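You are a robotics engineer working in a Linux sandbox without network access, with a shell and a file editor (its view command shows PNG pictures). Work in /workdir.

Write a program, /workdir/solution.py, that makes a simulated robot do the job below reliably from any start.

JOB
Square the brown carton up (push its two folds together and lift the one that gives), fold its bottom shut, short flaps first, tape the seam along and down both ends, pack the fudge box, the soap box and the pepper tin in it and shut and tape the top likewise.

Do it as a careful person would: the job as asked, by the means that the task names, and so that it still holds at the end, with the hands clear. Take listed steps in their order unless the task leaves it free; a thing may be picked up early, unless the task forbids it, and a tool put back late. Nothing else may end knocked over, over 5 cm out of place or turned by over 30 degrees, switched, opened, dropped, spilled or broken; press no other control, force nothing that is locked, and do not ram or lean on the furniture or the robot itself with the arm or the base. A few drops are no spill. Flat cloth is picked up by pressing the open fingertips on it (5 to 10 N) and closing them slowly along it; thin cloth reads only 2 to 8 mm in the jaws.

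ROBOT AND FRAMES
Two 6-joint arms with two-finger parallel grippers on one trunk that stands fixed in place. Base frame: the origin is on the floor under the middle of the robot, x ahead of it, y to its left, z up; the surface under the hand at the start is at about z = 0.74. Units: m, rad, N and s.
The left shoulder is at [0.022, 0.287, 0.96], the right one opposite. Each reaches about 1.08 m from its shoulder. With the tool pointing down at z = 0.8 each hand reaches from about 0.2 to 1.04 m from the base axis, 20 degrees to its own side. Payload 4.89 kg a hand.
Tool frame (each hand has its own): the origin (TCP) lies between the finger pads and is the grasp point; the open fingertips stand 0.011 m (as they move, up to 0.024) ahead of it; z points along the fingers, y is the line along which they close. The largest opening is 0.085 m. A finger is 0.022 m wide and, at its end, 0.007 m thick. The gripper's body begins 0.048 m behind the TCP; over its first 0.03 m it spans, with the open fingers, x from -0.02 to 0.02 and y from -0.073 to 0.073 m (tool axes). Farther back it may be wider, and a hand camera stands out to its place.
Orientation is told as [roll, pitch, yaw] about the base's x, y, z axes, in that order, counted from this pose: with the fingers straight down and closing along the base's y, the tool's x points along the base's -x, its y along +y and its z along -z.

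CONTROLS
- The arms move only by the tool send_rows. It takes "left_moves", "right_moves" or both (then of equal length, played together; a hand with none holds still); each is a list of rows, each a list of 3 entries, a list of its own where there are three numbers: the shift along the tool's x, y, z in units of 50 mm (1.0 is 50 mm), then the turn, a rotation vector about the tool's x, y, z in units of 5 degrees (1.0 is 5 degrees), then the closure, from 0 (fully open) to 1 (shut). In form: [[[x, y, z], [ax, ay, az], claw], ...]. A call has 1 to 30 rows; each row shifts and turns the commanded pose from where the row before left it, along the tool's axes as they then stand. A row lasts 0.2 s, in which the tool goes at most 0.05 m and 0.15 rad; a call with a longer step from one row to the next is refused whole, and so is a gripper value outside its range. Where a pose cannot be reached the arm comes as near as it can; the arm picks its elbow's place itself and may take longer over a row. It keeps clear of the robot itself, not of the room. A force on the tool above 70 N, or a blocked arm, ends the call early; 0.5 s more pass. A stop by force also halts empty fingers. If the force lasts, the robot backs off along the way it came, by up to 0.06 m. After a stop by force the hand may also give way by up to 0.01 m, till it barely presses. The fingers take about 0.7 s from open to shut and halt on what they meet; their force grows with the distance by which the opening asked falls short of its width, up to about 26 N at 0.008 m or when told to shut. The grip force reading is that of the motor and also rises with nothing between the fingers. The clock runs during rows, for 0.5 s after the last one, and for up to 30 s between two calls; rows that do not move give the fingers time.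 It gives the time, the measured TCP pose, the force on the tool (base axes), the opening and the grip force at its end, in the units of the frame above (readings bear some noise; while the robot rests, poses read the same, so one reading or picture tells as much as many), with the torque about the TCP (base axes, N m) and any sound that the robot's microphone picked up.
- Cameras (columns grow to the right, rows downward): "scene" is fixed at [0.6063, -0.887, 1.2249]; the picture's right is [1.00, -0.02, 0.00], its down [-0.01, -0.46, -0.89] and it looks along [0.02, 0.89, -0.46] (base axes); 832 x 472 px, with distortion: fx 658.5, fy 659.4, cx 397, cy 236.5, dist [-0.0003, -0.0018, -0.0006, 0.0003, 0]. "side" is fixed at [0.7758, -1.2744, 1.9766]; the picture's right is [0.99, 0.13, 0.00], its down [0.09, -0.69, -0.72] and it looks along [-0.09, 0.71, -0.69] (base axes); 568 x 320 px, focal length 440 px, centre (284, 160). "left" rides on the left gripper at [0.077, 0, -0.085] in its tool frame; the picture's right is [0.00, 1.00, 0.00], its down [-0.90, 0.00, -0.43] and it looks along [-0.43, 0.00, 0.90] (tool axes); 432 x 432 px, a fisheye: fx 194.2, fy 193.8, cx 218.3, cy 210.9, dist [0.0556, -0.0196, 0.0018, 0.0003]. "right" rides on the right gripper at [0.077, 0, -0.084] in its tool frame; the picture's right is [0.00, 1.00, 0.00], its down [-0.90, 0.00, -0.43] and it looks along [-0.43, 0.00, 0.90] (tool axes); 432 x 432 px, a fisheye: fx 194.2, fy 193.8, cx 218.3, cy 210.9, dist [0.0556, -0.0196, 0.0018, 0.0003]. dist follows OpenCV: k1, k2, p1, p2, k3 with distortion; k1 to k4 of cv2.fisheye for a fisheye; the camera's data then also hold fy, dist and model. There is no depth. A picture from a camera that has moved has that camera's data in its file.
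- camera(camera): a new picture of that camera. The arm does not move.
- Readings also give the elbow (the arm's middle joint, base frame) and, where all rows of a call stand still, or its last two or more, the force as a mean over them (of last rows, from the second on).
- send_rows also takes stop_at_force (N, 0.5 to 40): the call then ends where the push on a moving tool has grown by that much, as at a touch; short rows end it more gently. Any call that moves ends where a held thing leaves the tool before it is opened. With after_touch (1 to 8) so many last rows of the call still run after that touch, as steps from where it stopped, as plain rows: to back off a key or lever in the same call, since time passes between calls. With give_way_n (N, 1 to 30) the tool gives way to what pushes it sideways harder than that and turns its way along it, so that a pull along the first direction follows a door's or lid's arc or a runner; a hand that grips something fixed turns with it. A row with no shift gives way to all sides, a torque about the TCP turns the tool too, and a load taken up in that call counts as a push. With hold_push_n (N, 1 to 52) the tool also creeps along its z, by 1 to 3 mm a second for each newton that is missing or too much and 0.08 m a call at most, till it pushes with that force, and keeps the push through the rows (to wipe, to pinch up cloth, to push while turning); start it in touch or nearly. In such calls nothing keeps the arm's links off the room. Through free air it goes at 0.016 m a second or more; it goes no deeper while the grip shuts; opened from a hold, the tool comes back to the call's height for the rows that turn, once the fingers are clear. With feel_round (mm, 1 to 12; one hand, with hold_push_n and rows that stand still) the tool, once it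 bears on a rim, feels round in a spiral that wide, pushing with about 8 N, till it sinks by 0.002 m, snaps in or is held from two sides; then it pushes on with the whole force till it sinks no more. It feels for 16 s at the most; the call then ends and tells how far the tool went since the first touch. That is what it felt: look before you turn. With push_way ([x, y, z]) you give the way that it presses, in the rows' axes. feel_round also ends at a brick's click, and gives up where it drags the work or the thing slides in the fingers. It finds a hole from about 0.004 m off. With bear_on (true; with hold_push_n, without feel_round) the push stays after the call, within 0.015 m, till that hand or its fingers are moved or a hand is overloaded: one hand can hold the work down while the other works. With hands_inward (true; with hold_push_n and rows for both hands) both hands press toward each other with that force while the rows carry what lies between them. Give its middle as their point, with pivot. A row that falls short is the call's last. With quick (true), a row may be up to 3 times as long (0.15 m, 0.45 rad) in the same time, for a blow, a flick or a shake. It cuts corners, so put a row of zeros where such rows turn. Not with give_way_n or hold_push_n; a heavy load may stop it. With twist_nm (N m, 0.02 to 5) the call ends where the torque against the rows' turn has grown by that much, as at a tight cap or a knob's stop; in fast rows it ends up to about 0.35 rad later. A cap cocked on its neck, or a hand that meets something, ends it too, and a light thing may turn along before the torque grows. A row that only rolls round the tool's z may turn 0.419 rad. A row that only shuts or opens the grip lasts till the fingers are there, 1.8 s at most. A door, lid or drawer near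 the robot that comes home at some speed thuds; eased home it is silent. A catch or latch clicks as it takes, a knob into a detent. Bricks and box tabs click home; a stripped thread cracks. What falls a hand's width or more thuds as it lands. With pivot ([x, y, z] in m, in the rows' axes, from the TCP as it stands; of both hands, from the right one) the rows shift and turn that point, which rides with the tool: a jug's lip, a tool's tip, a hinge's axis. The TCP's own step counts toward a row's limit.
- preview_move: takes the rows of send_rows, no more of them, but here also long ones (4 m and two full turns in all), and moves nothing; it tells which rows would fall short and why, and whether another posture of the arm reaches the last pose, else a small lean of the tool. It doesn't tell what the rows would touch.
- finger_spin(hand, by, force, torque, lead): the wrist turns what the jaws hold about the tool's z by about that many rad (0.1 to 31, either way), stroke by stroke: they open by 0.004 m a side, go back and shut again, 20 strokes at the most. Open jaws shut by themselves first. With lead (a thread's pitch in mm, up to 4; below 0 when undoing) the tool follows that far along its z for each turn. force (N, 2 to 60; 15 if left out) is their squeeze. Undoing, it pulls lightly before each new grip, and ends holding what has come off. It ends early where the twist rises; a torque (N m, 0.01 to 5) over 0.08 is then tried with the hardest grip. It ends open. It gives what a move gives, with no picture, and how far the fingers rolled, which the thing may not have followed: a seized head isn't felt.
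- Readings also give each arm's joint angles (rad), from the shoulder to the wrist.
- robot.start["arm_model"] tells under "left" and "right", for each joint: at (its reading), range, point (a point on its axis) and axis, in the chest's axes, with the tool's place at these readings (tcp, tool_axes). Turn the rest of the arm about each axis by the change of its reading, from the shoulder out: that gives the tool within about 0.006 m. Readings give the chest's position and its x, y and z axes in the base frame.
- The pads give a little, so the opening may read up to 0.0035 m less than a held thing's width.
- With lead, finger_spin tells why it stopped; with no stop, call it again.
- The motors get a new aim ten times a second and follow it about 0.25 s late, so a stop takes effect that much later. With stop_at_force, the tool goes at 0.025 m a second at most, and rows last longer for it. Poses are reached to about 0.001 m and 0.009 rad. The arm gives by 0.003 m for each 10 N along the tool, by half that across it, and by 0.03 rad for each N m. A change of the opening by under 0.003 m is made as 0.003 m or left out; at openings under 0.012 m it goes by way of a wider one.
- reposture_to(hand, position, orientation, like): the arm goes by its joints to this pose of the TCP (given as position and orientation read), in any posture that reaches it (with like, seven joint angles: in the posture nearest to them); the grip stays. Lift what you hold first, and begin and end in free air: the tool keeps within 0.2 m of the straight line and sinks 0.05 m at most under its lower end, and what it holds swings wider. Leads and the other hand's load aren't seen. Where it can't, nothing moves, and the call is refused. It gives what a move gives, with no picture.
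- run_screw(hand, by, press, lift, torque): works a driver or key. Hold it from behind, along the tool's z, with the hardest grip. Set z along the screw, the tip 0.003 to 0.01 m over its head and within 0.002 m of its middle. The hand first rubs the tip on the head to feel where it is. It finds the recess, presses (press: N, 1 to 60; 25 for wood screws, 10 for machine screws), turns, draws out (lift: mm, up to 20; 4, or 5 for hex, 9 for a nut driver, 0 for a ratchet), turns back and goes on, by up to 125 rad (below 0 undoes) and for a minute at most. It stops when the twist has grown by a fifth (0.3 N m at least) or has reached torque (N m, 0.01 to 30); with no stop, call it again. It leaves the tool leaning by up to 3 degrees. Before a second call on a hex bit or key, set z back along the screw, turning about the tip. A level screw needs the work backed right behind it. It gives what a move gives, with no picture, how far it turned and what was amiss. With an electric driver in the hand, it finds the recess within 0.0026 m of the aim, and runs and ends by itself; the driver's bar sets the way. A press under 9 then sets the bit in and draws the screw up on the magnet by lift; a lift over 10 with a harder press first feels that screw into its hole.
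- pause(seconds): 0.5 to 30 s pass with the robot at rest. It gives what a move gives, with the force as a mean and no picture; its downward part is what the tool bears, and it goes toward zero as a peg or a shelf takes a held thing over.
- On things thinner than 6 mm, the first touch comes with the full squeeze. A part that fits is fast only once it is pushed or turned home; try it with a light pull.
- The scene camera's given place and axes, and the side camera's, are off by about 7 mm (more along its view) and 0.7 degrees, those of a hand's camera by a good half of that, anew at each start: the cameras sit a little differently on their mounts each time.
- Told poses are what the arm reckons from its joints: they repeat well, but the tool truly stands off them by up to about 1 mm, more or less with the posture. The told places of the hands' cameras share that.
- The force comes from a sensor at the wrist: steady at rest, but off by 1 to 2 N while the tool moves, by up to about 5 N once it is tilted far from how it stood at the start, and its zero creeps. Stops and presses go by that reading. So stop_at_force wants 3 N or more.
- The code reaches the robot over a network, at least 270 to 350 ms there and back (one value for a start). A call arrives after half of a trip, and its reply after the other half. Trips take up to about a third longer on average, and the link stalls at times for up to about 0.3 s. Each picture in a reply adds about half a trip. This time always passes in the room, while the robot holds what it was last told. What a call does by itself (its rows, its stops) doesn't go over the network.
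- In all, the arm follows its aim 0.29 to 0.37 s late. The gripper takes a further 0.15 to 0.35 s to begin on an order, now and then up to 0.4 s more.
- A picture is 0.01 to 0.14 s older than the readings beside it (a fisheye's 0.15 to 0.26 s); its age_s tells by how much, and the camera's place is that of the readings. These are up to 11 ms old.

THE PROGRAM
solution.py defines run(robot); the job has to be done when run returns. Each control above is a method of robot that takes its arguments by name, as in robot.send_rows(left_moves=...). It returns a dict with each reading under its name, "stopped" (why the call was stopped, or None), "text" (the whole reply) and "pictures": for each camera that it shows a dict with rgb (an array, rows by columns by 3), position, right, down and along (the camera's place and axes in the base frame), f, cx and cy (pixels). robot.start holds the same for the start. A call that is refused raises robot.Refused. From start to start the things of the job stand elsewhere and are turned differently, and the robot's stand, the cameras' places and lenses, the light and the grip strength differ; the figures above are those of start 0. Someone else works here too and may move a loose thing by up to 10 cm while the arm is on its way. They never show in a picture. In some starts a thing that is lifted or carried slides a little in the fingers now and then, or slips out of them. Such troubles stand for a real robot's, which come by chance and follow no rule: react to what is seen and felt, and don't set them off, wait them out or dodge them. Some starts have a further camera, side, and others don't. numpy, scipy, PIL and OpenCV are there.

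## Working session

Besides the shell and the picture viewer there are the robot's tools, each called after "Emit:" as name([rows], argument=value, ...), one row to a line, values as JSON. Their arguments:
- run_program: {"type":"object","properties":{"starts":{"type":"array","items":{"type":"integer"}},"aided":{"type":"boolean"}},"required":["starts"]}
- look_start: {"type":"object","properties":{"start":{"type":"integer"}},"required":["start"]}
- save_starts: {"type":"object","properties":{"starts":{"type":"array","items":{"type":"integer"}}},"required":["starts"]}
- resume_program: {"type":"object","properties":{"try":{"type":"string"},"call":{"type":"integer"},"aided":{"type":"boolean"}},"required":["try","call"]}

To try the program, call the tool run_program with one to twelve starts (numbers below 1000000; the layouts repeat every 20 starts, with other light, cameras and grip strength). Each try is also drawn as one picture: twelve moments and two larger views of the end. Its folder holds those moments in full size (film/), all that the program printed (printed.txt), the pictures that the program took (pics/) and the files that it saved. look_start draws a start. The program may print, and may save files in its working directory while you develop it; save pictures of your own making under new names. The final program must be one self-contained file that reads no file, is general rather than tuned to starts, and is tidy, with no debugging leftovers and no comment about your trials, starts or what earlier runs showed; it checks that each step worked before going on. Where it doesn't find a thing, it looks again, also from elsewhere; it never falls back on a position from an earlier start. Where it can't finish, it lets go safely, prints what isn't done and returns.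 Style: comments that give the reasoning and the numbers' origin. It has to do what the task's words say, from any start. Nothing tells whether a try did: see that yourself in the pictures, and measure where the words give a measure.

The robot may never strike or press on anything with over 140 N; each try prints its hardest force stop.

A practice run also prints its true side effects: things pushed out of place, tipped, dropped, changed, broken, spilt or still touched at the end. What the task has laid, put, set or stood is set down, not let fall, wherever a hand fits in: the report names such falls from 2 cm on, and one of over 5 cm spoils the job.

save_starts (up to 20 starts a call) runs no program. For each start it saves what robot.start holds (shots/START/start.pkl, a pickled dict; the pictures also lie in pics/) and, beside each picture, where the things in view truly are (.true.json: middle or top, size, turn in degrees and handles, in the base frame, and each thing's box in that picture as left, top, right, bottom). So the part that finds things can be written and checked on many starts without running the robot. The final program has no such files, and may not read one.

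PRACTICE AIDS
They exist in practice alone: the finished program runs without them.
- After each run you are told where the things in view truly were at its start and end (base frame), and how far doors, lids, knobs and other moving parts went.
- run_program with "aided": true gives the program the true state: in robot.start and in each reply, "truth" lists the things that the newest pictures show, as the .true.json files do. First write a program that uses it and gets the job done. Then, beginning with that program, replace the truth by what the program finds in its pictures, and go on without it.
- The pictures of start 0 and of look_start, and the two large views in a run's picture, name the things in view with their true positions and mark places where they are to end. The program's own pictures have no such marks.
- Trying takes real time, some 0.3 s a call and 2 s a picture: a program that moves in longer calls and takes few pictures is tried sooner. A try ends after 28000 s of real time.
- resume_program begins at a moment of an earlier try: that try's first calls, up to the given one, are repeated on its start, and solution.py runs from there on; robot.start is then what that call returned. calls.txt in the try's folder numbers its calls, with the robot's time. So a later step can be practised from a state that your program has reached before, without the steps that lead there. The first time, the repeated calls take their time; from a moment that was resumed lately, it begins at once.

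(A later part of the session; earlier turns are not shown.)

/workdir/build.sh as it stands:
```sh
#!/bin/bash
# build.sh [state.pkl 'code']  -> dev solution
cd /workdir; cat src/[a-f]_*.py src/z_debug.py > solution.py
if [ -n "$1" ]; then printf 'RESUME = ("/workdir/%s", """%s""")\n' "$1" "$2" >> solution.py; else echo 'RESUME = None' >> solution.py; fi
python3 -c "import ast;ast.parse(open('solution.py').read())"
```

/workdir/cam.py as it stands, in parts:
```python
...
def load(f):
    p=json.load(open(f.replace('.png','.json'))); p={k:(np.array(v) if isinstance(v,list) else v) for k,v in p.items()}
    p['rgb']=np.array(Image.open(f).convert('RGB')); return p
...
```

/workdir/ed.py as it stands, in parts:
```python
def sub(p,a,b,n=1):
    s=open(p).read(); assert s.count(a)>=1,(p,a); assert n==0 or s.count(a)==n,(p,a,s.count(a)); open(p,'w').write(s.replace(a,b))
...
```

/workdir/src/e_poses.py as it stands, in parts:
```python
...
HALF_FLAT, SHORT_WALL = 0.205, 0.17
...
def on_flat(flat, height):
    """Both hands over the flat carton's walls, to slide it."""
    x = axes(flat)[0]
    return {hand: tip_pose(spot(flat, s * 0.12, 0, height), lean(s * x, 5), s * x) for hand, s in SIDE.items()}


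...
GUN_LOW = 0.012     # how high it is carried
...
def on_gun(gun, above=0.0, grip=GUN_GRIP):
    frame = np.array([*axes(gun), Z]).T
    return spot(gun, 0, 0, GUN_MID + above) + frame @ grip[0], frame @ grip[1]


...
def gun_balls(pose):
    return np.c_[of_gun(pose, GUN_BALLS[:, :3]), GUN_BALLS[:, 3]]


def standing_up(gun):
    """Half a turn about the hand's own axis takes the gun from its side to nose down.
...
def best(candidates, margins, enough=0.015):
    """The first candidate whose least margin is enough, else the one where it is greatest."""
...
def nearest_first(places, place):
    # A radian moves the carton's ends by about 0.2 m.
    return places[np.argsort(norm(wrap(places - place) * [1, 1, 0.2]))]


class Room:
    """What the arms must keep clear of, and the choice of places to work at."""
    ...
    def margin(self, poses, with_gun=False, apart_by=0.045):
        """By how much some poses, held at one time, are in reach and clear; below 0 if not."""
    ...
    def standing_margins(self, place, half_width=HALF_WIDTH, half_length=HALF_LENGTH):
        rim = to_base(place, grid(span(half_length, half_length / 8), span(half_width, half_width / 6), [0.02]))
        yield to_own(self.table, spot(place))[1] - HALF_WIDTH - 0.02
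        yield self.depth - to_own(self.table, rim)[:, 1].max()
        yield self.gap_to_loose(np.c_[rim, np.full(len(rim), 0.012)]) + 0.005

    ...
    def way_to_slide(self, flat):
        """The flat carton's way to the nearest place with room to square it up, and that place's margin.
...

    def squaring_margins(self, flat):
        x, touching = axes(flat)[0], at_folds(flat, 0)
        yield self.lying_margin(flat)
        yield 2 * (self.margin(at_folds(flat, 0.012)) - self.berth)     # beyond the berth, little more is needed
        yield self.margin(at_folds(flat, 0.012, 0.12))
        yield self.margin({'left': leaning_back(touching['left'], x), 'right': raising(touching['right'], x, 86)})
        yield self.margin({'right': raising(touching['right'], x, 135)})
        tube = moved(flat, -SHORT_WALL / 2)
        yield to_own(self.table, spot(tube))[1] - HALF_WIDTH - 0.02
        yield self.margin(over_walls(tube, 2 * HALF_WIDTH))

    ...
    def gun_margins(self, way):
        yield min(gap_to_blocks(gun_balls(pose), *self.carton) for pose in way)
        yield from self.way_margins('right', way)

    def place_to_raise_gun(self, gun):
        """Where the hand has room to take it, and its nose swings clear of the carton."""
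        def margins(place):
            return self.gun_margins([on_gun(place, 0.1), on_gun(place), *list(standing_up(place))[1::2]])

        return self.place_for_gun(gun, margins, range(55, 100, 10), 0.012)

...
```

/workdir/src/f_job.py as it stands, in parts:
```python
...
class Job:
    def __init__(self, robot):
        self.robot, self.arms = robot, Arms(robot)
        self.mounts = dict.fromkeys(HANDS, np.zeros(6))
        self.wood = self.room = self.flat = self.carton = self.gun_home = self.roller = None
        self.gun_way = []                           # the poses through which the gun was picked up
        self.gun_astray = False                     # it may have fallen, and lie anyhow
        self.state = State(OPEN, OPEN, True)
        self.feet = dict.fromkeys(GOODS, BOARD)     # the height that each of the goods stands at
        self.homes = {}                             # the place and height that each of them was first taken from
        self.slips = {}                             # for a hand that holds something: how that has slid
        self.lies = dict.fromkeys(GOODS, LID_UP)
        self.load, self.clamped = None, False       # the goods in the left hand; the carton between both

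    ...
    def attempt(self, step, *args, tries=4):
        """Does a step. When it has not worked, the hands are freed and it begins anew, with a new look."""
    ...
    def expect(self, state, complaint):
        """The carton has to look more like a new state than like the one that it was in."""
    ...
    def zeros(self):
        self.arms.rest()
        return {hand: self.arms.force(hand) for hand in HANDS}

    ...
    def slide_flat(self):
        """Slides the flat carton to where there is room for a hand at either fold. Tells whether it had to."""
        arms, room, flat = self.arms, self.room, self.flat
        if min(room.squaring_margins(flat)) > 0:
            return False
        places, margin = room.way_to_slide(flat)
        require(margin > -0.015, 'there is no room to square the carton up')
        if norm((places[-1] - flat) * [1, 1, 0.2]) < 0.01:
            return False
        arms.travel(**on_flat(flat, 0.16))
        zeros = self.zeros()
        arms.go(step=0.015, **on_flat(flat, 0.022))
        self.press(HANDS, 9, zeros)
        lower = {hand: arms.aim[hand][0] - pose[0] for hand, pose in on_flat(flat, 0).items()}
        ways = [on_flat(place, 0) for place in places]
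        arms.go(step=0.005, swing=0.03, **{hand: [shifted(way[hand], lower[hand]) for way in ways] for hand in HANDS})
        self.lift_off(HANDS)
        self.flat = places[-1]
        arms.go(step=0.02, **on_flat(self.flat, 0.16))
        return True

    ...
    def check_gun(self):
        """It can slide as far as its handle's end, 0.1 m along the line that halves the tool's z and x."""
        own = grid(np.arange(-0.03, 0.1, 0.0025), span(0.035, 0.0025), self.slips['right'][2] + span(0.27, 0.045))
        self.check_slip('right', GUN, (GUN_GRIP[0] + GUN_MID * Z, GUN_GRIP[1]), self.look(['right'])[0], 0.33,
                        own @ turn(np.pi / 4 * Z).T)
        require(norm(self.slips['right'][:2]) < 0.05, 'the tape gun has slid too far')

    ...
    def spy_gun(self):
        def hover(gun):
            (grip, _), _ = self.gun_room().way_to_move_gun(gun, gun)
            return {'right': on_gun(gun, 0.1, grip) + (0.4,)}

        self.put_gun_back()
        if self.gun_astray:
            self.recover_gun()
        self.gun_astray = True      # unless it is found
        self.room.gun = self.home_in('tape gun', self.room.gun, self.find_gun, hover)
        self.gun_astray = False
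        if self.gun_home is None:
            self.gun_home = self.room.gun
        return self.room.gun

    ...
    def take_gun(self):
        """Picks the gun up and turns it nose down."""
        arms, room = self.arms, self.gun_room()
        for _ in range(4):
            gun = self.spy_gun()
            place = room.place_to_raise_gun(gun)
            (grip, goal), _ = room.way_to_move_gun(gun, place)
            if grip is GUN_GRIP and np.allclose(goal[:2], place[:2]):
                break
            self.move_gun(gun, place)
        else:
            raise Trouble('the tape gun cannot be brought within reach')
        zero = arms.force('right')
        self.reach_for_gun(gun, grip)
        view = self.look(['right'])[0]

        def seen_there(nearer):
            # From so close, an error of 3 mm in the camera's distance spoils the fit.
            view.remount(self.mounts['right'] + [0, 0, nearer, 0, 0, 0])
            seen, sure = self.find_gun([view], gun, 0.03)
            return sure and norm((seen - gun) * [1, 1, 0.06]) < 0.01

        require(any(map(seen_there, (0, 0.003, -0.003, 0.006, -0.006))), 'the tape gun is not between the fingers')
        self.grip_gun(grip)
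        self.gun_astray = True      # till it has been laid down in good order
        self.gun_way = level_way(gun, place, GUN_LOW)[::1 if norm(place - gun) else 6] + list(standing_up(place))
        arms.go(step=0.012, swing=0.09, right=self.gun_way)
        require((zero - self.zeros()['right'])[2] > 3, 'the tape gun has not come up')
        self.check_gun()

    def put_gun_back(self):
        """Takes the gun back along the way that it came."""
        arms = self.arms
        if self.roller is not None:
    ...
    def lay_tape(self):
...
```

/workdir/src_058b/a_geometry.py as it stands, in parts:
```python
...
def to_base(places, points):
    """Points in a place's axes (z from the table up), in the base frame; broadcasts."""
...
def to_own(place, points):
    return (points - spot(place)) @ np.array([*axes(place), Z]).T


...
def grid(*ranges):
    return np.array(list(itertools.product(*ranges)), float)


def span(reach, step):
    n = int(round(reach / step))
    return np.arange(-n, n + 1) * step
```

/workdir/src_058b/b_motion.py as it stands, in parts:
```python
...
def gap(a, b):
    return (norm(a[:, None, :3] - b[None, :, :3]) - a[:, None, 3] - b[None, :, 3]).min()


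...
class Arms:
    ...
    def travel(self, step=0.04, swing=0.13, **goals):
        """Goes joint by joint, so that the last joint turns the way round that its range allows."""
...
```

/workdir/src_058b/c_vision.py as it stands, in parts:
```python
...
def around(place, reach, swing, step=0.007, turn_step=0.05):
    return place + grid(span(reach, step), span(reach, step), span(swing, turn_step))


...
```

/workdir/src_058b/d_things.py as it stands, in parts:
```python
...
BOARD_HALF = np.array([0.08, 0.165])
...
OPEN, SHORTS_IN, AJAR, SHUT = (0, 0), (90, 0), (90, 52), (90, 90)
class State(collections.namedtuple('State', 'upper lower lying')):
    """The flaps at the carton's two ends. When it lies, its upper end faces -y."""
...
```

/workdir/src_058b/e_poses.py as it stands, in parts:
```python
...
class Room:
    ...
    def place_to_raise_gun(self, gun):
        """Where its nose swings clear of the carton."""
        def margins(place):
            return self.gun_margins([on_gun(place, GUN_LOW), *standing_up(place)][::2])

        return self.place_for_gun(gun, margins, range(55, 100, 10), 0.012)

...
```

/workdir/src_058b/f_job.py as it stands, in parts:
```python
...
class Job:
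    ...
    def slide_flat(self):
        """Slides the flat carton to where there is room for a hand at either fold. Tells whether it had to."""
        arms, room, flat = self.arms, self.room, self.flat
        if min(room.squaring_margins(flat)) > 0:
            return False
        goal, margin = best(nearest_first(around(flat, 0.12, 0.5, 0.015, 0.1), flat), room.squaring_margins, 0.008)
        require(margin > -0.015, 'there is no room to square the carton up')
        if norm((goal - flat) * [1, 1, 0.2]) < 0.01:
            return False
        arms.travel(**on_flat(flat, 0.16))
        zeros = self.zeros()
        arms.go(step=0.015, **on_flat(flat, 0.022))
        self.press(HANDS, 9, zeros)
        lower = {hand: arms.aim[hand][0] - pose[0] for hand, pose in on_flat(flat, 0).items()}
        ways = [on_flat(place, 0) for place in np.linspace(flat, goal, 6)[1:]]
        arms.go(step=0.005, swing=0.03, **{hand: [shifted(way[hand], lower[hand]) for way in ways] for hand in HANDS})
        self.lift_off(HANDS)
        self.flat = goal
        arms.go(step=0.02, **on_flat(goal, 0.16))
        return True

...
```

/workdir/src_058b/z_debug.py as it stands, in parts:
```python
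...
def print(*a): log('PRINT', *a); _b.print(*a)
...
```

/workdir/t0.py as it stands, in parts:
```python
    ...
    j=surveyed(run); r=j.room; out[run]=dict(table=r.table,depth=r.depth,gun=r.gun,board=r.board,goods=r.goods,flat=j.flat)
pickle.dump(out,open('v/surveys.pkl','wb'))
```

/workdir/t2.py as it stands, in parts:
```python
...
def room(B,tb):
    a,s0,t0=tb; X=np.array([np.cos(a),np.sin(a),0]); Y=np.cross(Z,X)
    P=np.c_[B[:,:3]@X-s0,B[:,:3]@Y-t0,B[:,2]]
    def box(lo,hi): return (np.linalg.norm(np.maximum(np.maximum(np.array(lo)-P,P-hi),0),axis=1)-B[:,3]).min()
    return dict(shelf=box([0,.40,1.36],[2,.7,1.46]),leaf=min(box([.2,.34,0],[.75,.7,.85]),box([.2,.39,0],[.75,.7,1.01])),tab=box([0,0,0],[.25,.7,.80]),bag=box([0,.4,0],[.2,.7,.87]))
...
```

```bash
cd /workdir; cp src_058b/e_poses.py src/e_poses.py; cp src_058b/f_job.py src/f_job.py; cat > e2.py <<'E'
from ed import *
sub(E,'''    def squaring_margins(self, flat):
''','''    def way_to_slide(self, flat, goal):
        """The flat carton's places on the least detour that keeps its corners from sweeping things aside."""
        def margins(way):
            for place in way:
                rim = to_base(place, grid(span(HALF_FLAT, 0.018), span(0.135, 0.014), [0]))
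                yield (abs(to_own(self.board, rim)[:, :2]) - BOARD_HALF).max(axis=1).min()
                yield min(self.standing_margins(place, 0.135, HALF_FLAT)) + 0.007       # it may graze the tape gun

        middle = (flat + goal) / 2
        ways = (np.vstack([np.linspace(flat, via, 5)[1:], np.linspace(via, goal, 5)[1:]])
                for via in nearest_first(around(middle, 0.08, 0.25, 0.01, 0.125), middle))
        return best(ways, margins, min(0, *margins([goal])))[0]

    def squaring_margins(self, flat):
''')
sub(E,'''        """Where its nose swings clear of the carton."""
        def margins(place):
            return self.gun_margins([on_gun(place, GUN_LOW), *standing_up(place)][::2])
''','''        """Where the hand has room to take it, and its nose swings clear of the carton."""
        def margins(place):
            return self.gun_margins([on_gun(place, 0.1), on_gun(place), *list(standing_up(place))[1::2]])
''')
sub(F,'''        ways = [on_flat(place, 0) for place in np.linspace(flat, goal, 6)[1:]]
''','''        ways = [on_flat(place, 0) for place in places]
''')
sub(F,'''            return False
        arms.travel(**on_flat(flat, 0.16))
''','''            return False
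        places = room.way_to_slide(flat, goal)
        arms.travel(**on_flat(flat, 0.16))
''')
sub(F,'''        if self.gun_astray:
            self.attempt(self.spy_gun)      # while the left arm can keep out of the way
''','''        if self.gun_astray:
            self.attempt(self.spy_gun)      # while the left arm can keep out of the way
        if self.stub:
            self.state = self.state._replace(upper=AJAR)
            with contextlib.suppress(Trouble):
                self.expect(shut, 'the flaps have sprung up')
''')
sub(F,'''        self.check_gun()
        self.lay_tape()
''','''        self.check_gun()
        self.stub = True
        self.lay_tape()
        self.stub = False
''')
sub(F,'''        self.state = State(OPEN, OPEN, True)
''','''        self.stub = False                           # taping was broken off; what was laid may hold the flaps or not
        self.state = State(OPEN, OPEN, True)
''')
E
python3 e2.py; cat > t1.py <<'E'
from vt import *
S=pickle.load(open('v/surveys.pkl','rb'))
def parts(r,p):
    rim = to_base(p, grid(span(HALF_FLAT, HALF_FLAT / 12), span(.135, .135 / 10), [0.02]))
    own=np.abs(to_own(r.board,rim)[:,:2])-BOARD_HALF
    return float(own.max(1).min()), float(gap(np.c_[rim,np.zeros(len(rim))],gun_balls(on_gun(r.gun))))
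for run,s in S.items():
    r=Room(s['table'],s['depth']); r.gun,r.board,r.goods=s['gun'],s['board'],s['goods']; fl=s['flat']
    if min(r.squaring_margins(fl))>0: continue
    goal,m0=best(nearest_first(around(fl, 0.12, 0.5, 0.015, 0.1), fl), r.squaring_margins, 0.008)
    t=time.time(); w=r.way_to_slide(fl,goal); t=time.time()-t
    hands=min(r.margin(on_flat(p,0.02),apart_by=0.0) for p in w)
    print(run,'start',np.array(parts(r,fl)),'goal',goal-fl,'detour',w[3]-(fl+goal)/2,np.min([parts(r,p) for p in w],0),round(hands,3),round(t,1),flush=True)
E
time python3 t1.py; sed -n '/def close_bottom/,$p' src/f_job.py
```

```text
057_start400 start [0.053 0.008] goal [-0.06 -0.06 -0.5 ] detour [-0.04  0.    0.  ] [-0.005  0.003] 0.04 0.3
057_start402 start [0.115 0.011] goal [-0.015  0.     0.   ] detour [0. 0. 0.] [0.104 0.012] 0.065 0.0
057_start403 start [ 0.05 -0.01] goal [ 0.   0.  -0.5] detour [-0.05  0.01  0.25] [0.005 0.   ] 0.066 0.6
057_start405 start [0.028 0.015] goal [ 0.015 -0.015 -0.5  ] detour [-0.02  0.    0.  ] [-0.003  0.002] 0.066 0.0
057_start406 start [0.06  0.008] goal [-0.015  0.03  -0.1  ] detour [0. 0. 0.] [0.039 0.011] 0.045 0.0
057_start408 start [ 0.122 -0.002] goal [-0.045  0.     0.   ] detour [0. 0. 0.] [0.09  0.002] 0.044 0.0
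057_start409 start [0.038 0.018] goal [-0.03  0.   -0.3 ] detour [0. 0. 0.] [0.038 0.022] 0.04 0.0
057_start414 start [0.042 0.034] goal [-0.015  0.    -0.2  ] detour [0. 0. 0.] [0.043 0.024] 0.056 0.0
057_start417 start [0.053 0.002] goal [-0.045 -0.045 -0.5  ] detour [-0.04  0.    0.  ] [0.004 0.003] 0.047 0.2
058_start501 start [0.078 0.017] goal [-0.015  0.     0.   ] detour [0. 0. 0.] [0.067 0.018] 0.066 0.0
058_start504 start [0.008 0.025] goal [ 0.03  0.03 -0.4 ] detour [0. 0. 0.] [0.012 0.026] 0.041 0.0
058_start506 start [0.051 0.01 ] goal [-0.015  0.03  -0.1  ] detour [0. 0. 0.] [0.029 0.013] 0.047 0.0
058_start511 start [ 0.015 -0.004] goal [-0.06  -0.045 -0.5  ] detour [-0.06 -0.01  0.  ] [-0.003  0.003] 0.038 0.7
058_start512 start [0.011 0.01 ] goal [ 0.    -0.015  0.2  ] detour [0. 0. 0.] [0.015 0.01 ] 0.066 0.0
058_start515 start [ 0.015 -0.002] goal [-0.09  -0.075 -0.5  ] detour [-0.03  0.02  0.  ] [-0.  0.] 0.033 0.3
058_start518 start [0.027 0.069] goal [ 0.   0.  -0.1] detour [0. 0. 0.] [0.028 0.066] 0.066 0.0
058_start519 start [0.046 0.008] goal [-0.015  0.03  -0.3  ] detour [0. 0. 0.] [0.022 0.011] 0.038 0.0
058_start525 start [0.023 0.011] goal [ 0.   -0.03 -0.4 ] detour [-0.02  0.    0.  ] [0.    0.001] 0.066 0.0
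058_start540 start [0.06  0.003] goal [-0.06 -0.06 -0.5 ] detour [-0.05 -0.01  0.  ] [-0.001  0.003] 0.038 0.5
058_start557 start [0.05  0.008] goal [-0.03 -0.06 -0.5 ] detour [-0.05  0.    0.  ] [0.002 0.003] 0.051 0.4
    def close_bottom(self):
        self.attempt(self.stand_on, OPEN)
        self.shut_and_tape()

    def stand_upright(self):
        self.attempt(self.stand_on, SHUT)
        self.attempt(self.make_room)

    def stages(self):
        """What is to be done, in its order."""
        return [('finding the things', lambda: self.attempt(self.survey)),
                ('squaring the carton up', lambda: self.attempt(self.square_up)),
                ('shutting and taping its bottom', self.close_bottom),
                ('standing it on its bottom', self.stand_upright),
                *[(f'packing the {name}', lambda name=name: self.attempt(self.pack, name, tries=8))
                  for name in PACKING],
                ('shutting and taping its top', self.shut_and_tape),
                ('putting the tape gun back', lambda: self.gun_home is None or self.attempt(self.return_gun))]


def run(robot):
    job = Job(robot)
    stages = job.stages()
    try:
        while stages:
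            stages[0][1]()
            del stages[0]
        print('The carton is packed and taped shut.')
    except Exception as trouble:        # whatever it is, nothing is to stay in a hand
        job.free_hands()
        print(f'Stopped, because {trouble}. Not done: {", ".join(name for name, _ in stages)}.')
real	0m22.084s
user	0m21.777s
sys	0m0.085s
```

```bash
cd /workdir; ./build.sh; python3 chk.py | grep -v "unused local\|undefined top"; timeout 500 python3 -u mock.py 3 17 | tail -8
```

```text
unused run
 3 878s carries 4 cpu 13
 17 879s carries 4 cpu 13
      left fixed ball 24 -12
```

Emit:
run_program(starts=[501,557,600,603,611], aided=true)

```text
start 501: the program ran to its end; ended at 1045 s after 489 calls; force stops 0; side effects: none; picture: runs/059_start501/film.png
truly, at the start (base frame, m): brown carton middle [0.656, -0.165, 0.742], turned -54.0 degrees; fudge box middle [0.406, 0.014, 0.767], turned -38.0 degrees; brown carton inside top [0.62, -0.192, 0.828], turned -54.0 degrees; soap box middle [0.474, 0.1, 0.766], turned -38.0 degrees; pepper tin middle [0.542, 0.186, 0.768], turned -38.0 degrees; narrow board middle [0.474, 0.1, 0.744], turned -38.0 degrees; open gear bag middle [0.654, 0.28, 0.794]; brown carton front bottom flap middle [0.581, -0.221, 0.742], turned to 0.0 degrees (shut 90.0, open 0.0); brown carton left bottom flap middle [0.563, -0.19, 0.749], turned to 0.0 degrees (shut 90.0, open 0.0); brown carton back bottom flap middle [0.681, -0.358, 0.752], turned to 0.0 degrees (shut 90.0, open 0.0); brown carton left top flap middle [0.708, -0.084, 0.749], turned to 0.0 degrees (shut 90.0, open 0.0); brown carton right bottom flap middle [0.705, -0.384, 0.745], turned to -0.0 degrees (shut 90.0, open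 0.0); brown carton left wall middle [0.635, -0.137, 0.749], turned to 2.0 degrees (shut 90.0, open 0.0); brown carton back wall middle [0.757, -0.302, 0.752], turned to 178.0 degrees (shut 90.0, open 0.0); brown carton front top flap middle [0.732, -0.11, 0.742], turned to 0.0 degrees (shut 90.0, open 0.0); brown carton right wall middle [0.778, -0.331, 0.745], turned to 2.0 degrees (shut 90.0, open 0.0)
truly, at the end (base frame, m): brown carton middle [0.678, -0.122, 0.792], turned -26.0 degrees; fudge box middle [0.638, -0.202, 0.761], turned -116.0 degrees; brown carton inside top [0.64, -0.2, 0.748], turned -26.0 degrees; soap box middle [0.623, -0.233, 0.796], turned -116.0 degrees; pepper tin middle [0.656, -0.167, 0.799], turned 60.0 degrees; brown carton left top flap middle [0.57, -0.165, 0.838], turned to 91.1 degrees (shut 90.0, open 0.0); brown carton right top flap middle [0.711, -0.235, 0.838], turned to 91.3 degrees (shut 90.0, open 0.0); brown carton back top flap middle [0.621, -0.239, 0.843], turned to 90.1 degrees (shut 90.0, open 0.0); brown carton front top flap middle [0.659, -0.161, 0.843], turned to 90.3 degrees (shut 90.0, open 0.0); brown carton left wall middle [0.531, -0.147, 0.792], turned to 89.8 degrees (shut 90.0, open 0.0); brown carton right wall middle [0.75, -0.254, 0.792], turned to 89.8 degrees (shut 90.0, open 0.0); brown carton back wall middle [0.602, -0.278, 0.792], turned to 90.2 degrees (shut 90.0, open 0.0); brown carton left bottom flap middle [0.57, -0.165, 0.745], turned to 89.7 degrees (shut 90.0, open 0.0); brown carton back bottom flap middle [0.621, -0.239, 0.742], turned to 90.0 degrees (shut 90.0, open 0.0); brown carton front bottom flap middle [0.659, -0.161, 0.742], turned to 90.0 degrees (shut 90.0, open 0.0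); narrow board middle [0.474, 0.1, 0.744], turned -38.0 degrees
truly, parts that move: brown carton front bottom flap turns from 90 (shut) to 0 (open) degrees: 0 at the start, 0 to 90.3 on the way, 90 at the end; brown carton left bottom flap turns from 90 (shut) to 0 (open) degrees: 0 at the start, 0 to 153.7 on the way, 89.7 at the end; brown carton back bottom flap turns from 90 (shut) to 0 (open) degrees: 0 at the start, 0 to 90.3 on the way, 90 at the end; brown carton left top flap turns from 90 (shut) to 0 (open) degrees: 0 at the start, 0 to 150.4 on the way, 91.1 at the end; brown carton right bottom flap turns from 90 (shut) to 0 (open) degrees: -0 at the start, -0 to 146.7 on the way, 89.7 at the end; brown carton left wall turns from 90 (shut) to 0 (open) degrees: 2 at the start, 2 to 132.8 on the way, 89.8 at the end; brown carton back wall turns from 90 (shut) to 0 (open) degrees: 178 at the start, 47.2 to 178 on the way, 90.2 at the end; brown carton front top flap turns from 90 (shut) to 0 (open) degrees: 0 at the start, -0.1 to 90.3 on the way, 90.3 at the end
DONE

start 557: the program ran to its end; ended at 1069 s after 499 calls; force stops 0; side effects: none; picture: runs/059_start557/film.png
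truly, at the start (base frame, m): brown carton middle [0.647, -0.104, 0.742], turned -39.0 degrees; fudge box middle [0.404, 0.011, 0.767], turned -41.0 degrees; brown carton inside top [0.619, -0.139, 0.828], turned -39.0 degrees; soap box middle [0.476, 0.095, 0.766], turned -41.0 degrees; pepper tin middle [0.548, 0.178, 0.768], turned -41.0 degrees; brown carton back bottom flap middle [0.72, -0.284, 0.752], turned to 0.0 degrees (shut 90.0, open 0.0); brown carton right bottom flap middle [0.75, -0.303, 0.745], turned to -0.0 degrees (shut 90.0, open 0.0); narrow board middle [0.476, 0.095, 0.744], turned -41.0 degrees; brown carton back wall middle [0.779, -0.211, 0.752], turned to 178.0 degrees (shut 90.0, open 0.0); brown carton right wall middle [0.807, -0.233, 0.745], turned to 2.0 degrees (shut 90.0, open 0.0); open gear bag middle [0.654, 0.35, 0.794]; brown carton front bottom flap middle [0.588, -0.177, 0.742], turned to 0.0 degrees (shut 90.0, open 0.0); brown carton left top flap middle [0.677, -0.012, 0.749], turned to 0.0 degrees (shut 90.0, open 0.0); brown carton left bottom flap middle [0.563, -0.152, 0.749], turned to 0.0 degrees (shut 90.0, open 0.0); brown carton left wall middle [0.62, -0.082, 0.749], turned to 2.0 degrees (shut 90.0, open 0.0); red tape gun middle [0.928, -0.336, 0.769], turned 53.0 degrees
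truly, at the end (base frame, m): brown carton middle [0.686, -0.069, 0.792], turned -27.0 degrees; fudge box middle [0.649, -0.144, 0.761], turned -116.0 degrees; brown carton inside top [0.647, -0.147, 0.748], turned -27.0 degrees; soap box middle [0.632, -0.179, 0.796], turned -116.0 degrees; pepper tin middle [0.667, -0.115, 0.799], turned 53.0 degrees; brown carton left top flap middle [0.577, -0.112, 0.839], turned to 90.6 degrees (shut 90.0, open 0.0); brown carton right top flap middle [0.718, -0.183, 0.838], turned to 91.0 degrees (shut 90.0, open 0.0); brown carton back top flap middle [0.629, -0.187, 0.843], turned to 90.1 degrees (shut 90.0, open 0.0); brown carton front top flap middle [0.666, -0.108, 0.843], turned to 90.3 degrees (shut 90.0, open 0.0); brown carton left wall middle [0.539, -0.093, 0.792], turned to 89.3 degrees (shut 90.0, open 0.0); brown carton right wall middle [0.757, -0.202, 0.792], turned to 89.3 degrees (shut 90.0, open 0.0); brown carton back wall middle [0.61, -0.226, 0.792], turned to 90.7 degrees (shut 90.0, open 0.0); brown carton left bottom flap middle [0.577, -0.112, 0.745], turned to 89.7 degrees (shut 90.0, open 0.0); brown carton right bottom flap middle [0.718, -0.183, 0.745], turned to 89.7 degrees (shut 90.0, open 0.0); narrow board middle [0.476, 0.095, 0.744], turned -41.0 degrees; brown carton back bottom flap middle [0.629, -0.187, 0.742], turned to 90.0 degrees (shut 90.0, open 0.0)
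truly, parts that move: brown carton back bottom flap turns from 90 (shut) to 0 (open) degrees: 0 at the start, -0.6 to 90.3 on the way, 90 at the end; brown carton right bottom flap turns from 90 (shut) to 0 (open) degrees: -0 at the start, -0 to 154.5 on the way, 89.7 at the end; brown carton back wall turns from 90 (shut) to 0 (open) degrees: 178 at the start, 46.5 to 178 on the way, 90.7 at the end; brown carton right wall turns from 90 (shut) to 0 (open) degrees: 2 at the start, 2 to 133.5 on the way, 89.3 at the end; brown carton front bottom flap turns from 90 (shut) to 0 (open) degrees: 0 at the start, 0 to 90.3 on the way, 90 at the end; brown carton left top flap turns from 90 (shut) to 0 (open) degrees: 0 at the start, 0 to 149.9 on the way, 90.6 at the end; brown carton left bottom flap turns from 90 (shut) to 0 (open) degrees: 0 at the start, 0 to 146.7 on the way, 89.7 at the end; brown carton left wall turns from 90 (shut) to 0 (open) degrees: 2 at the start, 2 to 133.5 on the way, 89.3 at the end
DONE

start 600: the program ran to its end; ended at 1054 s after 493 calls; force stops 0; side effects: none; picture: runs/059_start600/film.png
truly, at the start (base frame, m): brown carton middle [0.611, -0.115, 0.742], turned -37.0 degrees; fudge box middle [0.351, -0.02, 0.767], turned -36.0 degrees; brown carton inside top [0.585, -0.151, 0.828], turned -37.0 degrees; soap box middle [0.415, 0.07, 0.766], turned -36.0 degrees; pepper tin middle [0.479, 0.16, 0.768], turned -36.0 degrees; open gear bag middle [0.619, 0.315, 0.794]; brown carton back bottom flap middle [0.69, -0.292, 0.752], turned to 0.0 degrees (shut 90.0, open 0.0); brown carton right bottom flap middle [0.721, -0.31, 0.745], turned to -0.0 degrees (shut 90.0, open 0.0); narrow board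 middle [0.415, 0.07, 0.744], turned -36.0 degrees; brown carton left top flap middle [0.637, -0.022, 0.749], turned to 0.0 degrees (shut 90.0, open 0.0); brown carton front top flap middle [0.668, -0.04, 0.742], turned to 0.0 degrees (shut 90.0, open 0.0); brown carton back wall middle [0.747, -0.218, 0.752], turned to 178.0 degrees (shut 90.0, open 0.0); brown carton left wall middle [0.583, -0.094, 0.749], turned to 2.0 degrees (shut 90.0, open 0.0); brown carton right wall middle [0.775, -0.239, 0.745], turned to 2.0 degrees (shut 90.0, open 0.0); brown carton front bottom flap middle [0.555, -0.19, 0.742], turned to 0.0 degrees (shut 90.0, open 0.0); red tape gun middle [0.869, -0.36, 0.769], turned 36.0 degrees
truly, at the end (base frame, m): brown carton middle [0.644, -0.109, 0.792], turned -32.0 degrees; fudge box middle [0.601, -0.182, 0.761], turned -122.0 degrees; brown carton inside top [0.597, -0.182, 0.748], turned -32.0 degrees; soap box middle [0.582, -0.216, 0.796], turned -122.0 degrees; pepper tin middle [0.622, -0.152, 0.799], turned 52.0 degrees; brown carton left top flap middle [0.534, -0.14, 0.839], turned to 90.1 degrees (shut 90.0, open 0.0); brown carton right top flap middle [0.665, -0.227, 0.838], turned to 91.2 degrees (shut 90.0, open 0.0); brown carton back top flap middle [0.578, -0.222, 0.843], turned to 90.0 degrees (shut 90.0, open 0.0); brown carton front top flap middle [0.621, -0.145, 0.843], turned to 90.3 degrees (shut 90.0, open 0.0); brown carton left wall middle [0.497, -0.118, 0.792], turned to 88.2 degrees (shut 90.0, open 0.0); brown carton right wall middle [0.702, -0.249, 0.792], turned to 88.2 degrees (shut 90.0, open 0.0); brown carton back wall middle [0.555, -0.258, 0.792], turned to 91.8 degrees (shut 90.0, open 0.0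); brown carton left bottom flap middle [0.534, -0.14, 0.745], turned to 89.7 degrees (shut 90.0, open 0.0); narrow board middle [0.415, 0.07, 0.744], turned -36.0 degrees; brown carton back bottom flap middle [0.578, -0.222, 0.742], turned to 90.0 degrees (shut 90.0, open 0.0); brown carton front bottom flap middle [0.621, -0.145, 0.742], turned to 90.0 degrees (shut 90.0, open 0.0)
truly, parts that move: brown carton back bottom flap turns from 90 (shut) to 0 (open) degrees: 0 at the start, 0 to 90.3 on the way, 90 at the end; brown carton right bottom flap turns from 90 (shut) to 0 (open) degrees: -0 at the start, -0 to 153.2 on the way, 89.7 at the end; brown carton left top flap turns from 90 (shut) to 0 (open) degrees: 0 at the start, 0 to 148.8 on the way, 90.1 at the end; brown carton front top flap turns from 90 (shut) to 0 (open) degrees: 0 at the start, 0 to 90.3 on the way, 90.3 at the end; brown carton back wall turns from 90 (shut) to 0 (open) degrees: 178 at the start, 46.8 to 178 on the way, 91.8 at the end; brown carton left wall turns from 90 (shut) to 0 (open) degrees: 2 at the start, 2 to 133.2 on the way, 88.2 at the end; brown carton right wall turns from 90 (shut) to 0 (open) degrees: 2 at the start, 2 to 133.2 on the way, 88.2 at the end; brown carton front bottom flap turns from 90 (shut) to 0 (open) degrees: 0 at the start, 0 to 90.3 on the way, 90 at the end
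DONE

start 603: the program ran to its end; ended at 4916 s after 2108 calls; force stops 1, the hardest at 84 N; side effects: ship boat0 was pushed out of place; picture: runs/059_start603/film.png
truly, at the start (base frame, m): brown carton middle [0.646, -0.095, 0.742], turned -49.0 degrees; fudge box middle [0.581, 0.199, 0.767], turned 133.0 degrees; brown carton inside top [0.612, -0.125, 0.828], turned -49.0 degrees; soap box middle [0.5, 0.124, 0.766], turned 133.0 degrees; pepper tin middle [0.419, 0.049, 0.768], turned 133.0 degrees; narrow board middle [0.5, 0.124, 0.744], turned 133.0 degrees; brown carton back bottom flap middle [0.687, -0.285, 0.752], turned to 0.0 degrees (shut 90.0, open 0.0); brown carton front bottom flap middle [0.575, -0.157, 0.742], turned to 0.0 degrees (shut 90.0, open 0.0); brown carton left bottom flap middle [0.555, -0.128, 0.749], turned to 0.0 degrees (shut 90.0, open 0.0); brown carton right bottom flap middle [0.712, -0.309, 0.745], turned to -0.0 degrees (shut 90.0, open 0.0); brown carton back wall middle [0.757, -0.224, 0.752], turned to 178.0 degrees (shut 90.0, open 0.0); brown carton left wall middle [0.623, -0.069, 0.749], turned to 2.0 degrees (shut 90.0, open 0.0); brown carton right wall middle [0.781, -0.25, 0.745], turned to 2.0 degrees (shut 90.0, open 0.0); open gear bag middle [0.69, 0.386, 0.794]; brown carton left top flap middle [0.691, -0.01, 0.749], turned to 0.0 degrees (shut 90.0, open 0.0); brown carton back top flap middle [0.828, -0.162, 0.752], turned to 0.0 degrees (shut 90.0, open 0.0)
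truly, at the end (base frame, m): brown carton middle [0.625, -0.224, 0.876], turned -23.0 degrees; fudge box middle [0.581, 0.199, 0.767], turned 133.0 degrees; brown carton inside top [0.659, -0.144, 0.921], turned -23.0 degrees; soap box middle [0.5, 0.124, 0.766], turned 133.0 degrees; pepper tin middle [0.419, 0.049, 0.768], turned 133.0 degrees; brown carton back bottom flap middle [0.685, -0.098, 0.953], turned to 52.9 degrees (shut 90.0, open 0.0); brown carton left bottom flap middle [0.588, -0.117, 0.92], turned to 93.7 degrees (shut 90.0, open 0.0); brown carton right wall middle [0.774, -0.193, 0.876], turned to 87.7 degrees (shut 90.0, open 0.0); brown carton right bottom flap middle [0.735, -0.174, 0.922], turned to 92.2 degrees (shut 90.0, open 0.0); brown carton left wall middle [0.549, -0.098, 0.876], turned to 87.7 degrees (shut 90.0, open 0.0); brown carton back wall middle [0.698, -0.067, 0.876], turned to 92.3 degrees (shut 90.0, open 0.0); brown carton front bottom flap middle [0.639, -0.192, 0.953], turned to 53.5 degrees (shut 90.0, open 0.0); red tape gun middle [0.802, -0.327, 0.789], turned -19.0 degrees; brown carton right top flap middle [0.773, -0.192, 0.787], turned to 1.3 degrees (shut 90.0, open 0.0); brown carton left top flap middle [0.549, -0.098, 0.787], turned to 0.0 degrees (shut 90.0, open 0.0); brown carton back top flap middle [0.698, -0.068, 0.783], turned to 1.4 degrees (shut 90.0, open 0.0)
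truly, parts that move: brown carton back bottom flap turns from 90 (shut) to 0 (open) degrees: 0 at the start, 0 to 90.3 on the way, 52.9 at the end; brown carton front bottom flap turns from 90 (shut) to 0 (open) degrees: 0 at the start, 0 to 90.4 on the way, 53.5 at the end; brown carton left bottom flap turns from 90 (shut) to 0 (open) degrees: 0 at the start, 0 to 151.2 on the way, 93.7 at the end; brown carton right bottom flap turns from 90 (shut) to 0 (open) degrees: -0 at the start, -0 to 148.7 on the way, 92.2 at the end; brown carton back wall turns from 90 (shut) to 0 (open) degrees: 178 at the start, 47.1 to 178 on the way, 92.3 at the end; brown carton left wall turns from 90 (shut) to 0 (open) degrees: 2 at the start, 2 to 132.9 on the way, 87.7 at the end; brown carton right wall turns from 90 (shut) to 0 (open) degrees: 2 at the start, 2 to 132.9 on the way, 87.7 at the end; brown carton left top flap turns from 90 (shut) to 0 (open) degrees: 0 at the start, 0 to 0 on the way, 0 at the end
tape, try 1: the tape gun has slid too far
spy gun, try 1: the tape gun cannot be laid hub up
spy gun, try 2: the tape gun cannot be laid hub up
spy gun, try 3: the tape gun cannot be laid hub up
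spy gun, try 4: the tape gun cannot be laid hub up
tape, try 2: the tape gun cannot be laid hub up
spy gun, try 1: the tape gun cannot be laid hub up
spy gun, try 2: the tape gun cannot be laid hub up
spy gun, try 3: the tape gun cannot be laid hub up
spy gun, try 4: the tape gun cannot be laid hub up
tape, try 3: the tape gun cannot be laid hub up
spy gun, try 1: the tape gun cannot be laid hub up
spy gun, try 2: the tape gun cannot be laid hub up
spy gun, try 3: the tape gun cannot be laid hub up
spy gun, try 4: the tape gun cannot be laid hub up
tape, try 4: the tape gun cannot be laid hub up
spy gun, try 1: the tape gun cannot be laid hub up
spy gun, try 2: the tape gun cannot be laid hub up
spy gun, try 3: the hand has come down on the tape gun
spy gun, try 4: a move ended early (stopped in row 11 (right hand): the force on the tool passed its limit at 84 N (the readings are from after the stop); the commanded pose is now the measured one)
tape, try 5: a move ended early (stopped in row 11 (right hand): the force on the tool passed its limit at 84 N (the readings are from after the stop); the commanded pose is now the measured one)
spy gun, try 1: the hand has come down on the tape gun
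spy gun, try 2: the hand has come down on the tape gun
spy gun, try 3: the hand has come down on the tape gun
spy gun, try 4: the hand has come down on the tape gun
tape, try 6: the hand has come down on the tape gun
FAILED Trouble('the hand has come down on the tape gun')

start 611: the program ran to its end; ended at 1109 s after 509 calls; force stops 0; side effects: none; picture: runs/059_start611/film.png
truly, at the start (base frame, m): brown carton middle [0.612, -0.04, 0.742], turned -41.0 degrees; fudge box middle [0.35, 0.058, 0.767], turned -52.0 degrees; brown carton inside top [0.583, -0.073, 0.828], turned -41.0 degrees; soap box middle [0.437, 0.125, 0.766], turned -52.0 degrees; pepper tin middle [0.524, 0.193, 0.768], turned -52.0 degrees; open gear bag middle [0.619, 0.386, 0.794]; brown carton back bottom flap middle [0.678, -0.222, 0.752], turned to 0.0 degrees (shut 90.0, open 0.0); brown carton right bottom flap middle [0.707, -0.243, 0.745], turned to -0.0 degrees (shut 90.0, open 0.0); brown carton front bottom flap middle [0.55, -0.11, 0.742], turned to 0.0 degrees (shut 90.0, open 0.0); carton leaflet middle [0.856, 0.191, 0.873], turned -47.0 degrees; brown carton left bottom flap middle [0.527, -0.084, 0.749], turned to 0.0 degrees (shut 90.0, open 0.0); brown carton back wall middle [0.74, -0.152, 0.752], turned to 178.0 degrees (shut 90.0, open 0.0); brown carton left top flap middle [0.645, 0.051, 0.749], turned to 0.0 degrees (shut 90.0, open 0.0); brown carton right wall middle [0.766, -0.175, 0.745], turned to 2.0 degrees (shut 90.0, open 0.0); narrow board middle [0.437, 0.125, 0.744], turned -52.0 degrees; brown carton left wall middle [0.586, -0.016, 0.749], turned to 2.0 degrees (shut 90.0, open 0.0)
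truly, at the end (base frame, m): brown carton middle [0.655, -0.032, 0.792], turned -26.0 degrees; fudge box middle [0.62, -0.111, 0.761], turned -116.0 degrees; brown carton inside top [0.617, -0.11, 0.748], turned -26.0 degrees; soap box middle [0.605, -0.144, 0.796], turned -116.0 degrees; pepper tin middle [0.637, -0.075, 0.799], turned 24.0 degrees; brown carton left top flap middle [0.548, -0.076, 0.839], turned to 90.8 degrees (shut 90.0, open 0.0); brown carton right top flap middle [0.689, -0.146, 0.838], turned to 91.2 degrees (shut 90.0, open 0.0); brown carton back top flap middle [0.601, -0.151, 0.843], turned to 90.0 degrees (shut 90.0, open 0.0); brown carton front top flap middle [0.636, -0.071, 0.843], turned to 90.3 degrees (shut 90.0, open 0.0); brown carton left wall middle [0.509, -0.058, 0.792], turned to 88.7 degrees (shut 90.0, open 0.0); brown carton right wall middle [0.728, -0.164, 0.792], turned to 88.7 degrees (shut 90.0, open 0.0); brown carton back wall middle [0.583, -0.19, 0.792], turned to 91.3 degrees (shut 90.0, open 0.0); brown carton left bottom flap middle [0.548, -0.076, 0.747], turned to 92.2 degrees (shut 90.0, open 0.0); red tape gun middle [0.847, -0.296, 0.769], turned 33.0 degrees; narrow board middle [0.436, 0.128, 0.744], turned -53.0 degrees; brown carton back bottom flap middle [0.601, -0.151, 0.742], turned to 90.0 degrees (shut 90.0, open 0.0)
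truly, parts that move: brown carton back bottom flap turns from 90 (shut) to 0 (open) degrees: 0 at the start, -0.4 to 90.3 on the way, 90 at the end; brown carton right bottom flap turns from 90 (shut) to 0 (open) degrees: -0 at the start, -0 to 143.5 on the way, 89.7 at the end; brown carton front bottom flap turns from 90 (shut) to 0 (open) degrees: 0 at the start, 0 to 90.4 on the way, 90 at the end; brown carton left bottom flap turns from 90 (shut) to 0 (open) degrees: 0 at the start, 0 to 158.9 on the way, 92.2 at the end; brown carton back wall turns from 90 (shut) to 0 (open) degrees: 178 at the start, 45.8 to 178 on the way, 91.3 at the end; brown carton left top flap turns from 90 (shut) to 0 (open) degrees: 0 at the start, 0 to 150.5 on the way, 90.8 at the end; brown carton right wall turns from 90 (shut) to 0 (open) degrees: 2 at the start, 2 to 134.2 on the way, 88.7 at the end; brown carton left wall turns from 90 (shut) to 0 (open) degrees: 2 at the start, 2 to 134.2 on the way, 88.7 at the end
DONE
```

```bash
cd /workdir; grep -v "   roll" runs/059_start603/log.txt | cut -c1-190 | awk 'NR>28 && NR<125'
```

```text
 280 123 spy_gun<take_gun<tape gun 0.67 True  moved [2 -7 0.6] err [-1 -1 -0.3]
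 289 128 seen_there<take_gun<tape gun 0.70 True  moved [-3 -0 -0.0] err [-4 -1 -0.3]
 304 134 check_gun<take_gun<tape slip 0.58 [-0.  0.  0.] true dz dx [ 1. -1. -1.]
 310 137 check_gun<tape slip 0.59 [67.8 65.6 -0. ] true dz dx [67. 64.  1.]
 310 137 PRINT tape, try 1: the tape gun has slid too far
 310 137 >> put_gun_back
 310 138   ! move_roller<leave_seam<put_gun_back<free ['heard: thud', 'stopped in row 17 (right hand): the held thing left the tool; the commanded pose is now the measured one']
 315 138 >> put_gun_back
 324 144   ! free_hands ['stopped in row 4 (left hand): the held thing left the tool; the commanded pose is now the measured one']
 332 147 >> tape
 332 147 >> recover_gun
 346 156 fallen gun ((180, 0), np.True_) [0.932 0.075] -125 err [-216 175 40.9] z 0.903
 346 156 >> drag_gun
 356 159   ! drag_gun<recover_gun<spy_gun<tape ['touch']
 382 170 fallen gun ((180, 0), np.True_) [0.85  0.115] -129 err [-0 39 -2.7] z 0.767
 382 170 >> drag_gun
 393 173   ! drag_gun<recover_gun<spy_gun<tape ['touch']
 417 184 fallen gun ((180, 0), np.True_) [0.79  0.148] -124 err [-2 34 2.3] z 0.767
 417 184 >> drag_gun
 426 187   ! drag_gun<recover_gun<spy_gun<tape ['touch']
 455 201 fallen gun ((180, 0), np.True_) [0.79  0.148] -123 err [-3 33 2.8] z 0.767
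 455 201 >> drag_gun
 464 204   ! drag_gun<recover_gun<spy_gun<tape ['touch']
 490 216 fallen gun ((180, 0), np.True_) [0.791 0.148] -123 err [-3 32 3.0] z 0.767
 490 216 >> drag_gun
 500 219   ! drag_gun<recover_gun<spy_gun<tape ['touch']
 527 232 fallen gun ((180, 0), np.True_) [0.792 0.149] -123 err [-3 32 2.9] z 0.767
 527 232 >> drag_gun
 537 235   ! drag_gun<recover_gun<spy_gun<tape ['touch']
 565 248 fallen gun ((180, 0), np.True_) [0.794 0.141] -129 err [-0 38 -3.1] z 0.767
 565 248 >> drag_gun
 575 251   ! drag_gun<recover_gun<spy_gun<tape ['touch']
 602 264 fallen gun ((180, 0), np.True_) [0.791 0.142] -129 err [0 38 -2.3] z 0.767
 602 264 >> drag_gun
 612 267   ! drag_gun<recover_gun<spy_gun<tape ['touch']
 622 272 PRINT spy gun, try 1: the tape gun cannot be laid hub up
 633 275 >> recover_gun
 647 284 fallen gun ((180, 0), np.True_) [0.793 0.143] -129 err [-1 38 -2.4] z 0.767
 647 284 >> drag_gun
 656 287   ! drag_gun<recover_gun<spy_gun<tape ['touch']
 683 300 fallen gun ((180, 0), np.True_) [0.79  0.149] -124 err [-3 32 3.0] z 0.767
 683 300 >> drag_gun
 693 303   ! drag_gun<recover_gun<spy_gun<tape ['touch']
 720 315 fallen gun ((180, 0), np.True_) [0.795 0.143] -130 err [-1 38 -2.7] z 0.767
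 720 315 >> drag_gun
 730 318   ! drag_gun<recover_gun<spy_gun<tape ['touch']
 758 331 fallen gun ((180, 0), np.True_) [0.79  0.148] -124 err [-3 33 2.8] z 0.767
 758 331 >> drag_gun
 768 334   ! drag_gun<recover_gun<spy_gun<tape ['touch']
 793 346 fallen gun ((180, 0), np.True_) [0.792 0.149] -124 err [-2 33 2.9] z 0.767
 793 346 >> drag_gun
 803 349   ! drag_gun<recover_gun<spy_gun<tape ['touch']
 829 361 fallen gun ((180, 0), np.True_) [0.79  0.148] -125 err [-3 32 3.0] z 0.767
 829 361 >> drag_gun
 839 364   ! drag_gun<recover_gun<spy_gun<tape ['touch']
 865 376 fallen gun ((180, 0), np.True_) [0.793 0.141] -130 err [-0 38 -2.2] z 0.767
 865 376 >> drag_gun
 874 379   ! drag_gun<recover_gun<spy_gun<tape ['touch']
 901 392 fallen gun ((180, 0), np.True_) [0.795 0.141] -131 err [-0 39 -2.7] z 0.767
 901 392 >> drag_gun
 911 395   ! drag_gun<recover_gun<spy_gun<tape ['touch']
 923 401 PRINT spy gun, try 2: the tape gun cannot be laid hub up
 934 404 >> recover_gun
 948 413 fallen gun ((180, 0), np.True_) [0.791 0.146] -125 err [-3 32 3.0] z 0.767
 948 413 >> drag_gun
 958 416   ! drag_gun<recover_gun<spy_gun<tape ['touch']
 985 428 fallen gun ((180, 0), np.True_) [0.796 0.141] -131 err [-0 38 -2.6] z 0.767
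 985 428 >> drag_gun
 995 431   ! drag_gun<recover_gun<spy_gun<tape ['touch']
1023 444 fallen gun ((180, 0), np.True_) [0.791 0.147] -125 err [-2 33 2.6] z 0.767
1023 444 >> drag_gun
1032 447   ! drag_gun<recover_gun<spy_gun<tape ['touch']
1058 459 fallen gun ((180, 0), np.True_) [0.792 0.146] -125 err [-3 33 3.1] z 0.767
1058 459 >> drag_gun
1068 462   ! drag_gun<recover_gun<spy_gun<tape ['touch']
1095 475 fallen gun ((180, 0), np.True_) [0.796 0.142] -131 err [-1 37 -1.6] z 0.767
1095 475 >> drag_gun
1105 478   ! drag_gun<recover_gun<spy_gun<tape ['touch']
1131 490 fallen gun ((180, 0), np.True_) [0.794 0.14 ] -131 err [-1 39 -2.4] z 0.767
1131 490 >> drag_gun
1140 493   ! drag_gun<recover_gun<spy_gun<tape ['touch']
1168 506 fallen gun ((180, 0), np.True_) [0.791 0.146] -126 err [-3 32 3.4] z 0.767
1168 506 >> drag_gun
1177 509   ! drag_gun<recover_gun<spy_gun<tape ['touch']
1203 521 fallen gun ((180, 0), np.True_) [0.795 0.141] -131 err [-0 38 -2.4] z 0.767
1203 521 >> drag_gun
1213 524   ! drag_gun<recover_gun<spy_gun<tape ['touch']
1225 530 PRINT spy gun, try 3: the tape gun cannot be laid hub up
1236 533 >> recover_gun
1250 542 fallen gun ((180, 0), np.True_) [0.793 0.141] -132 err [0 38 -2.7] z 0.767
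1250 542 >> drag_gun
1259 545   ! drag_gun<recover_gun<spy_gun<tape ['touch']
1285 557 fallen gun ((180, 0), np.True_) [0.793 0.141] -131 err [-0 38 -2.0] z 0.767
1285 557 >> drag_gun
1295 560   ! drag_gun<recover_gun<spy_gun<tape ['touch']
1320 571 fallen gun ((180, 0), np.True_) [0.793 0.139] -132 err [1 38 -3.0] z 0.767
```

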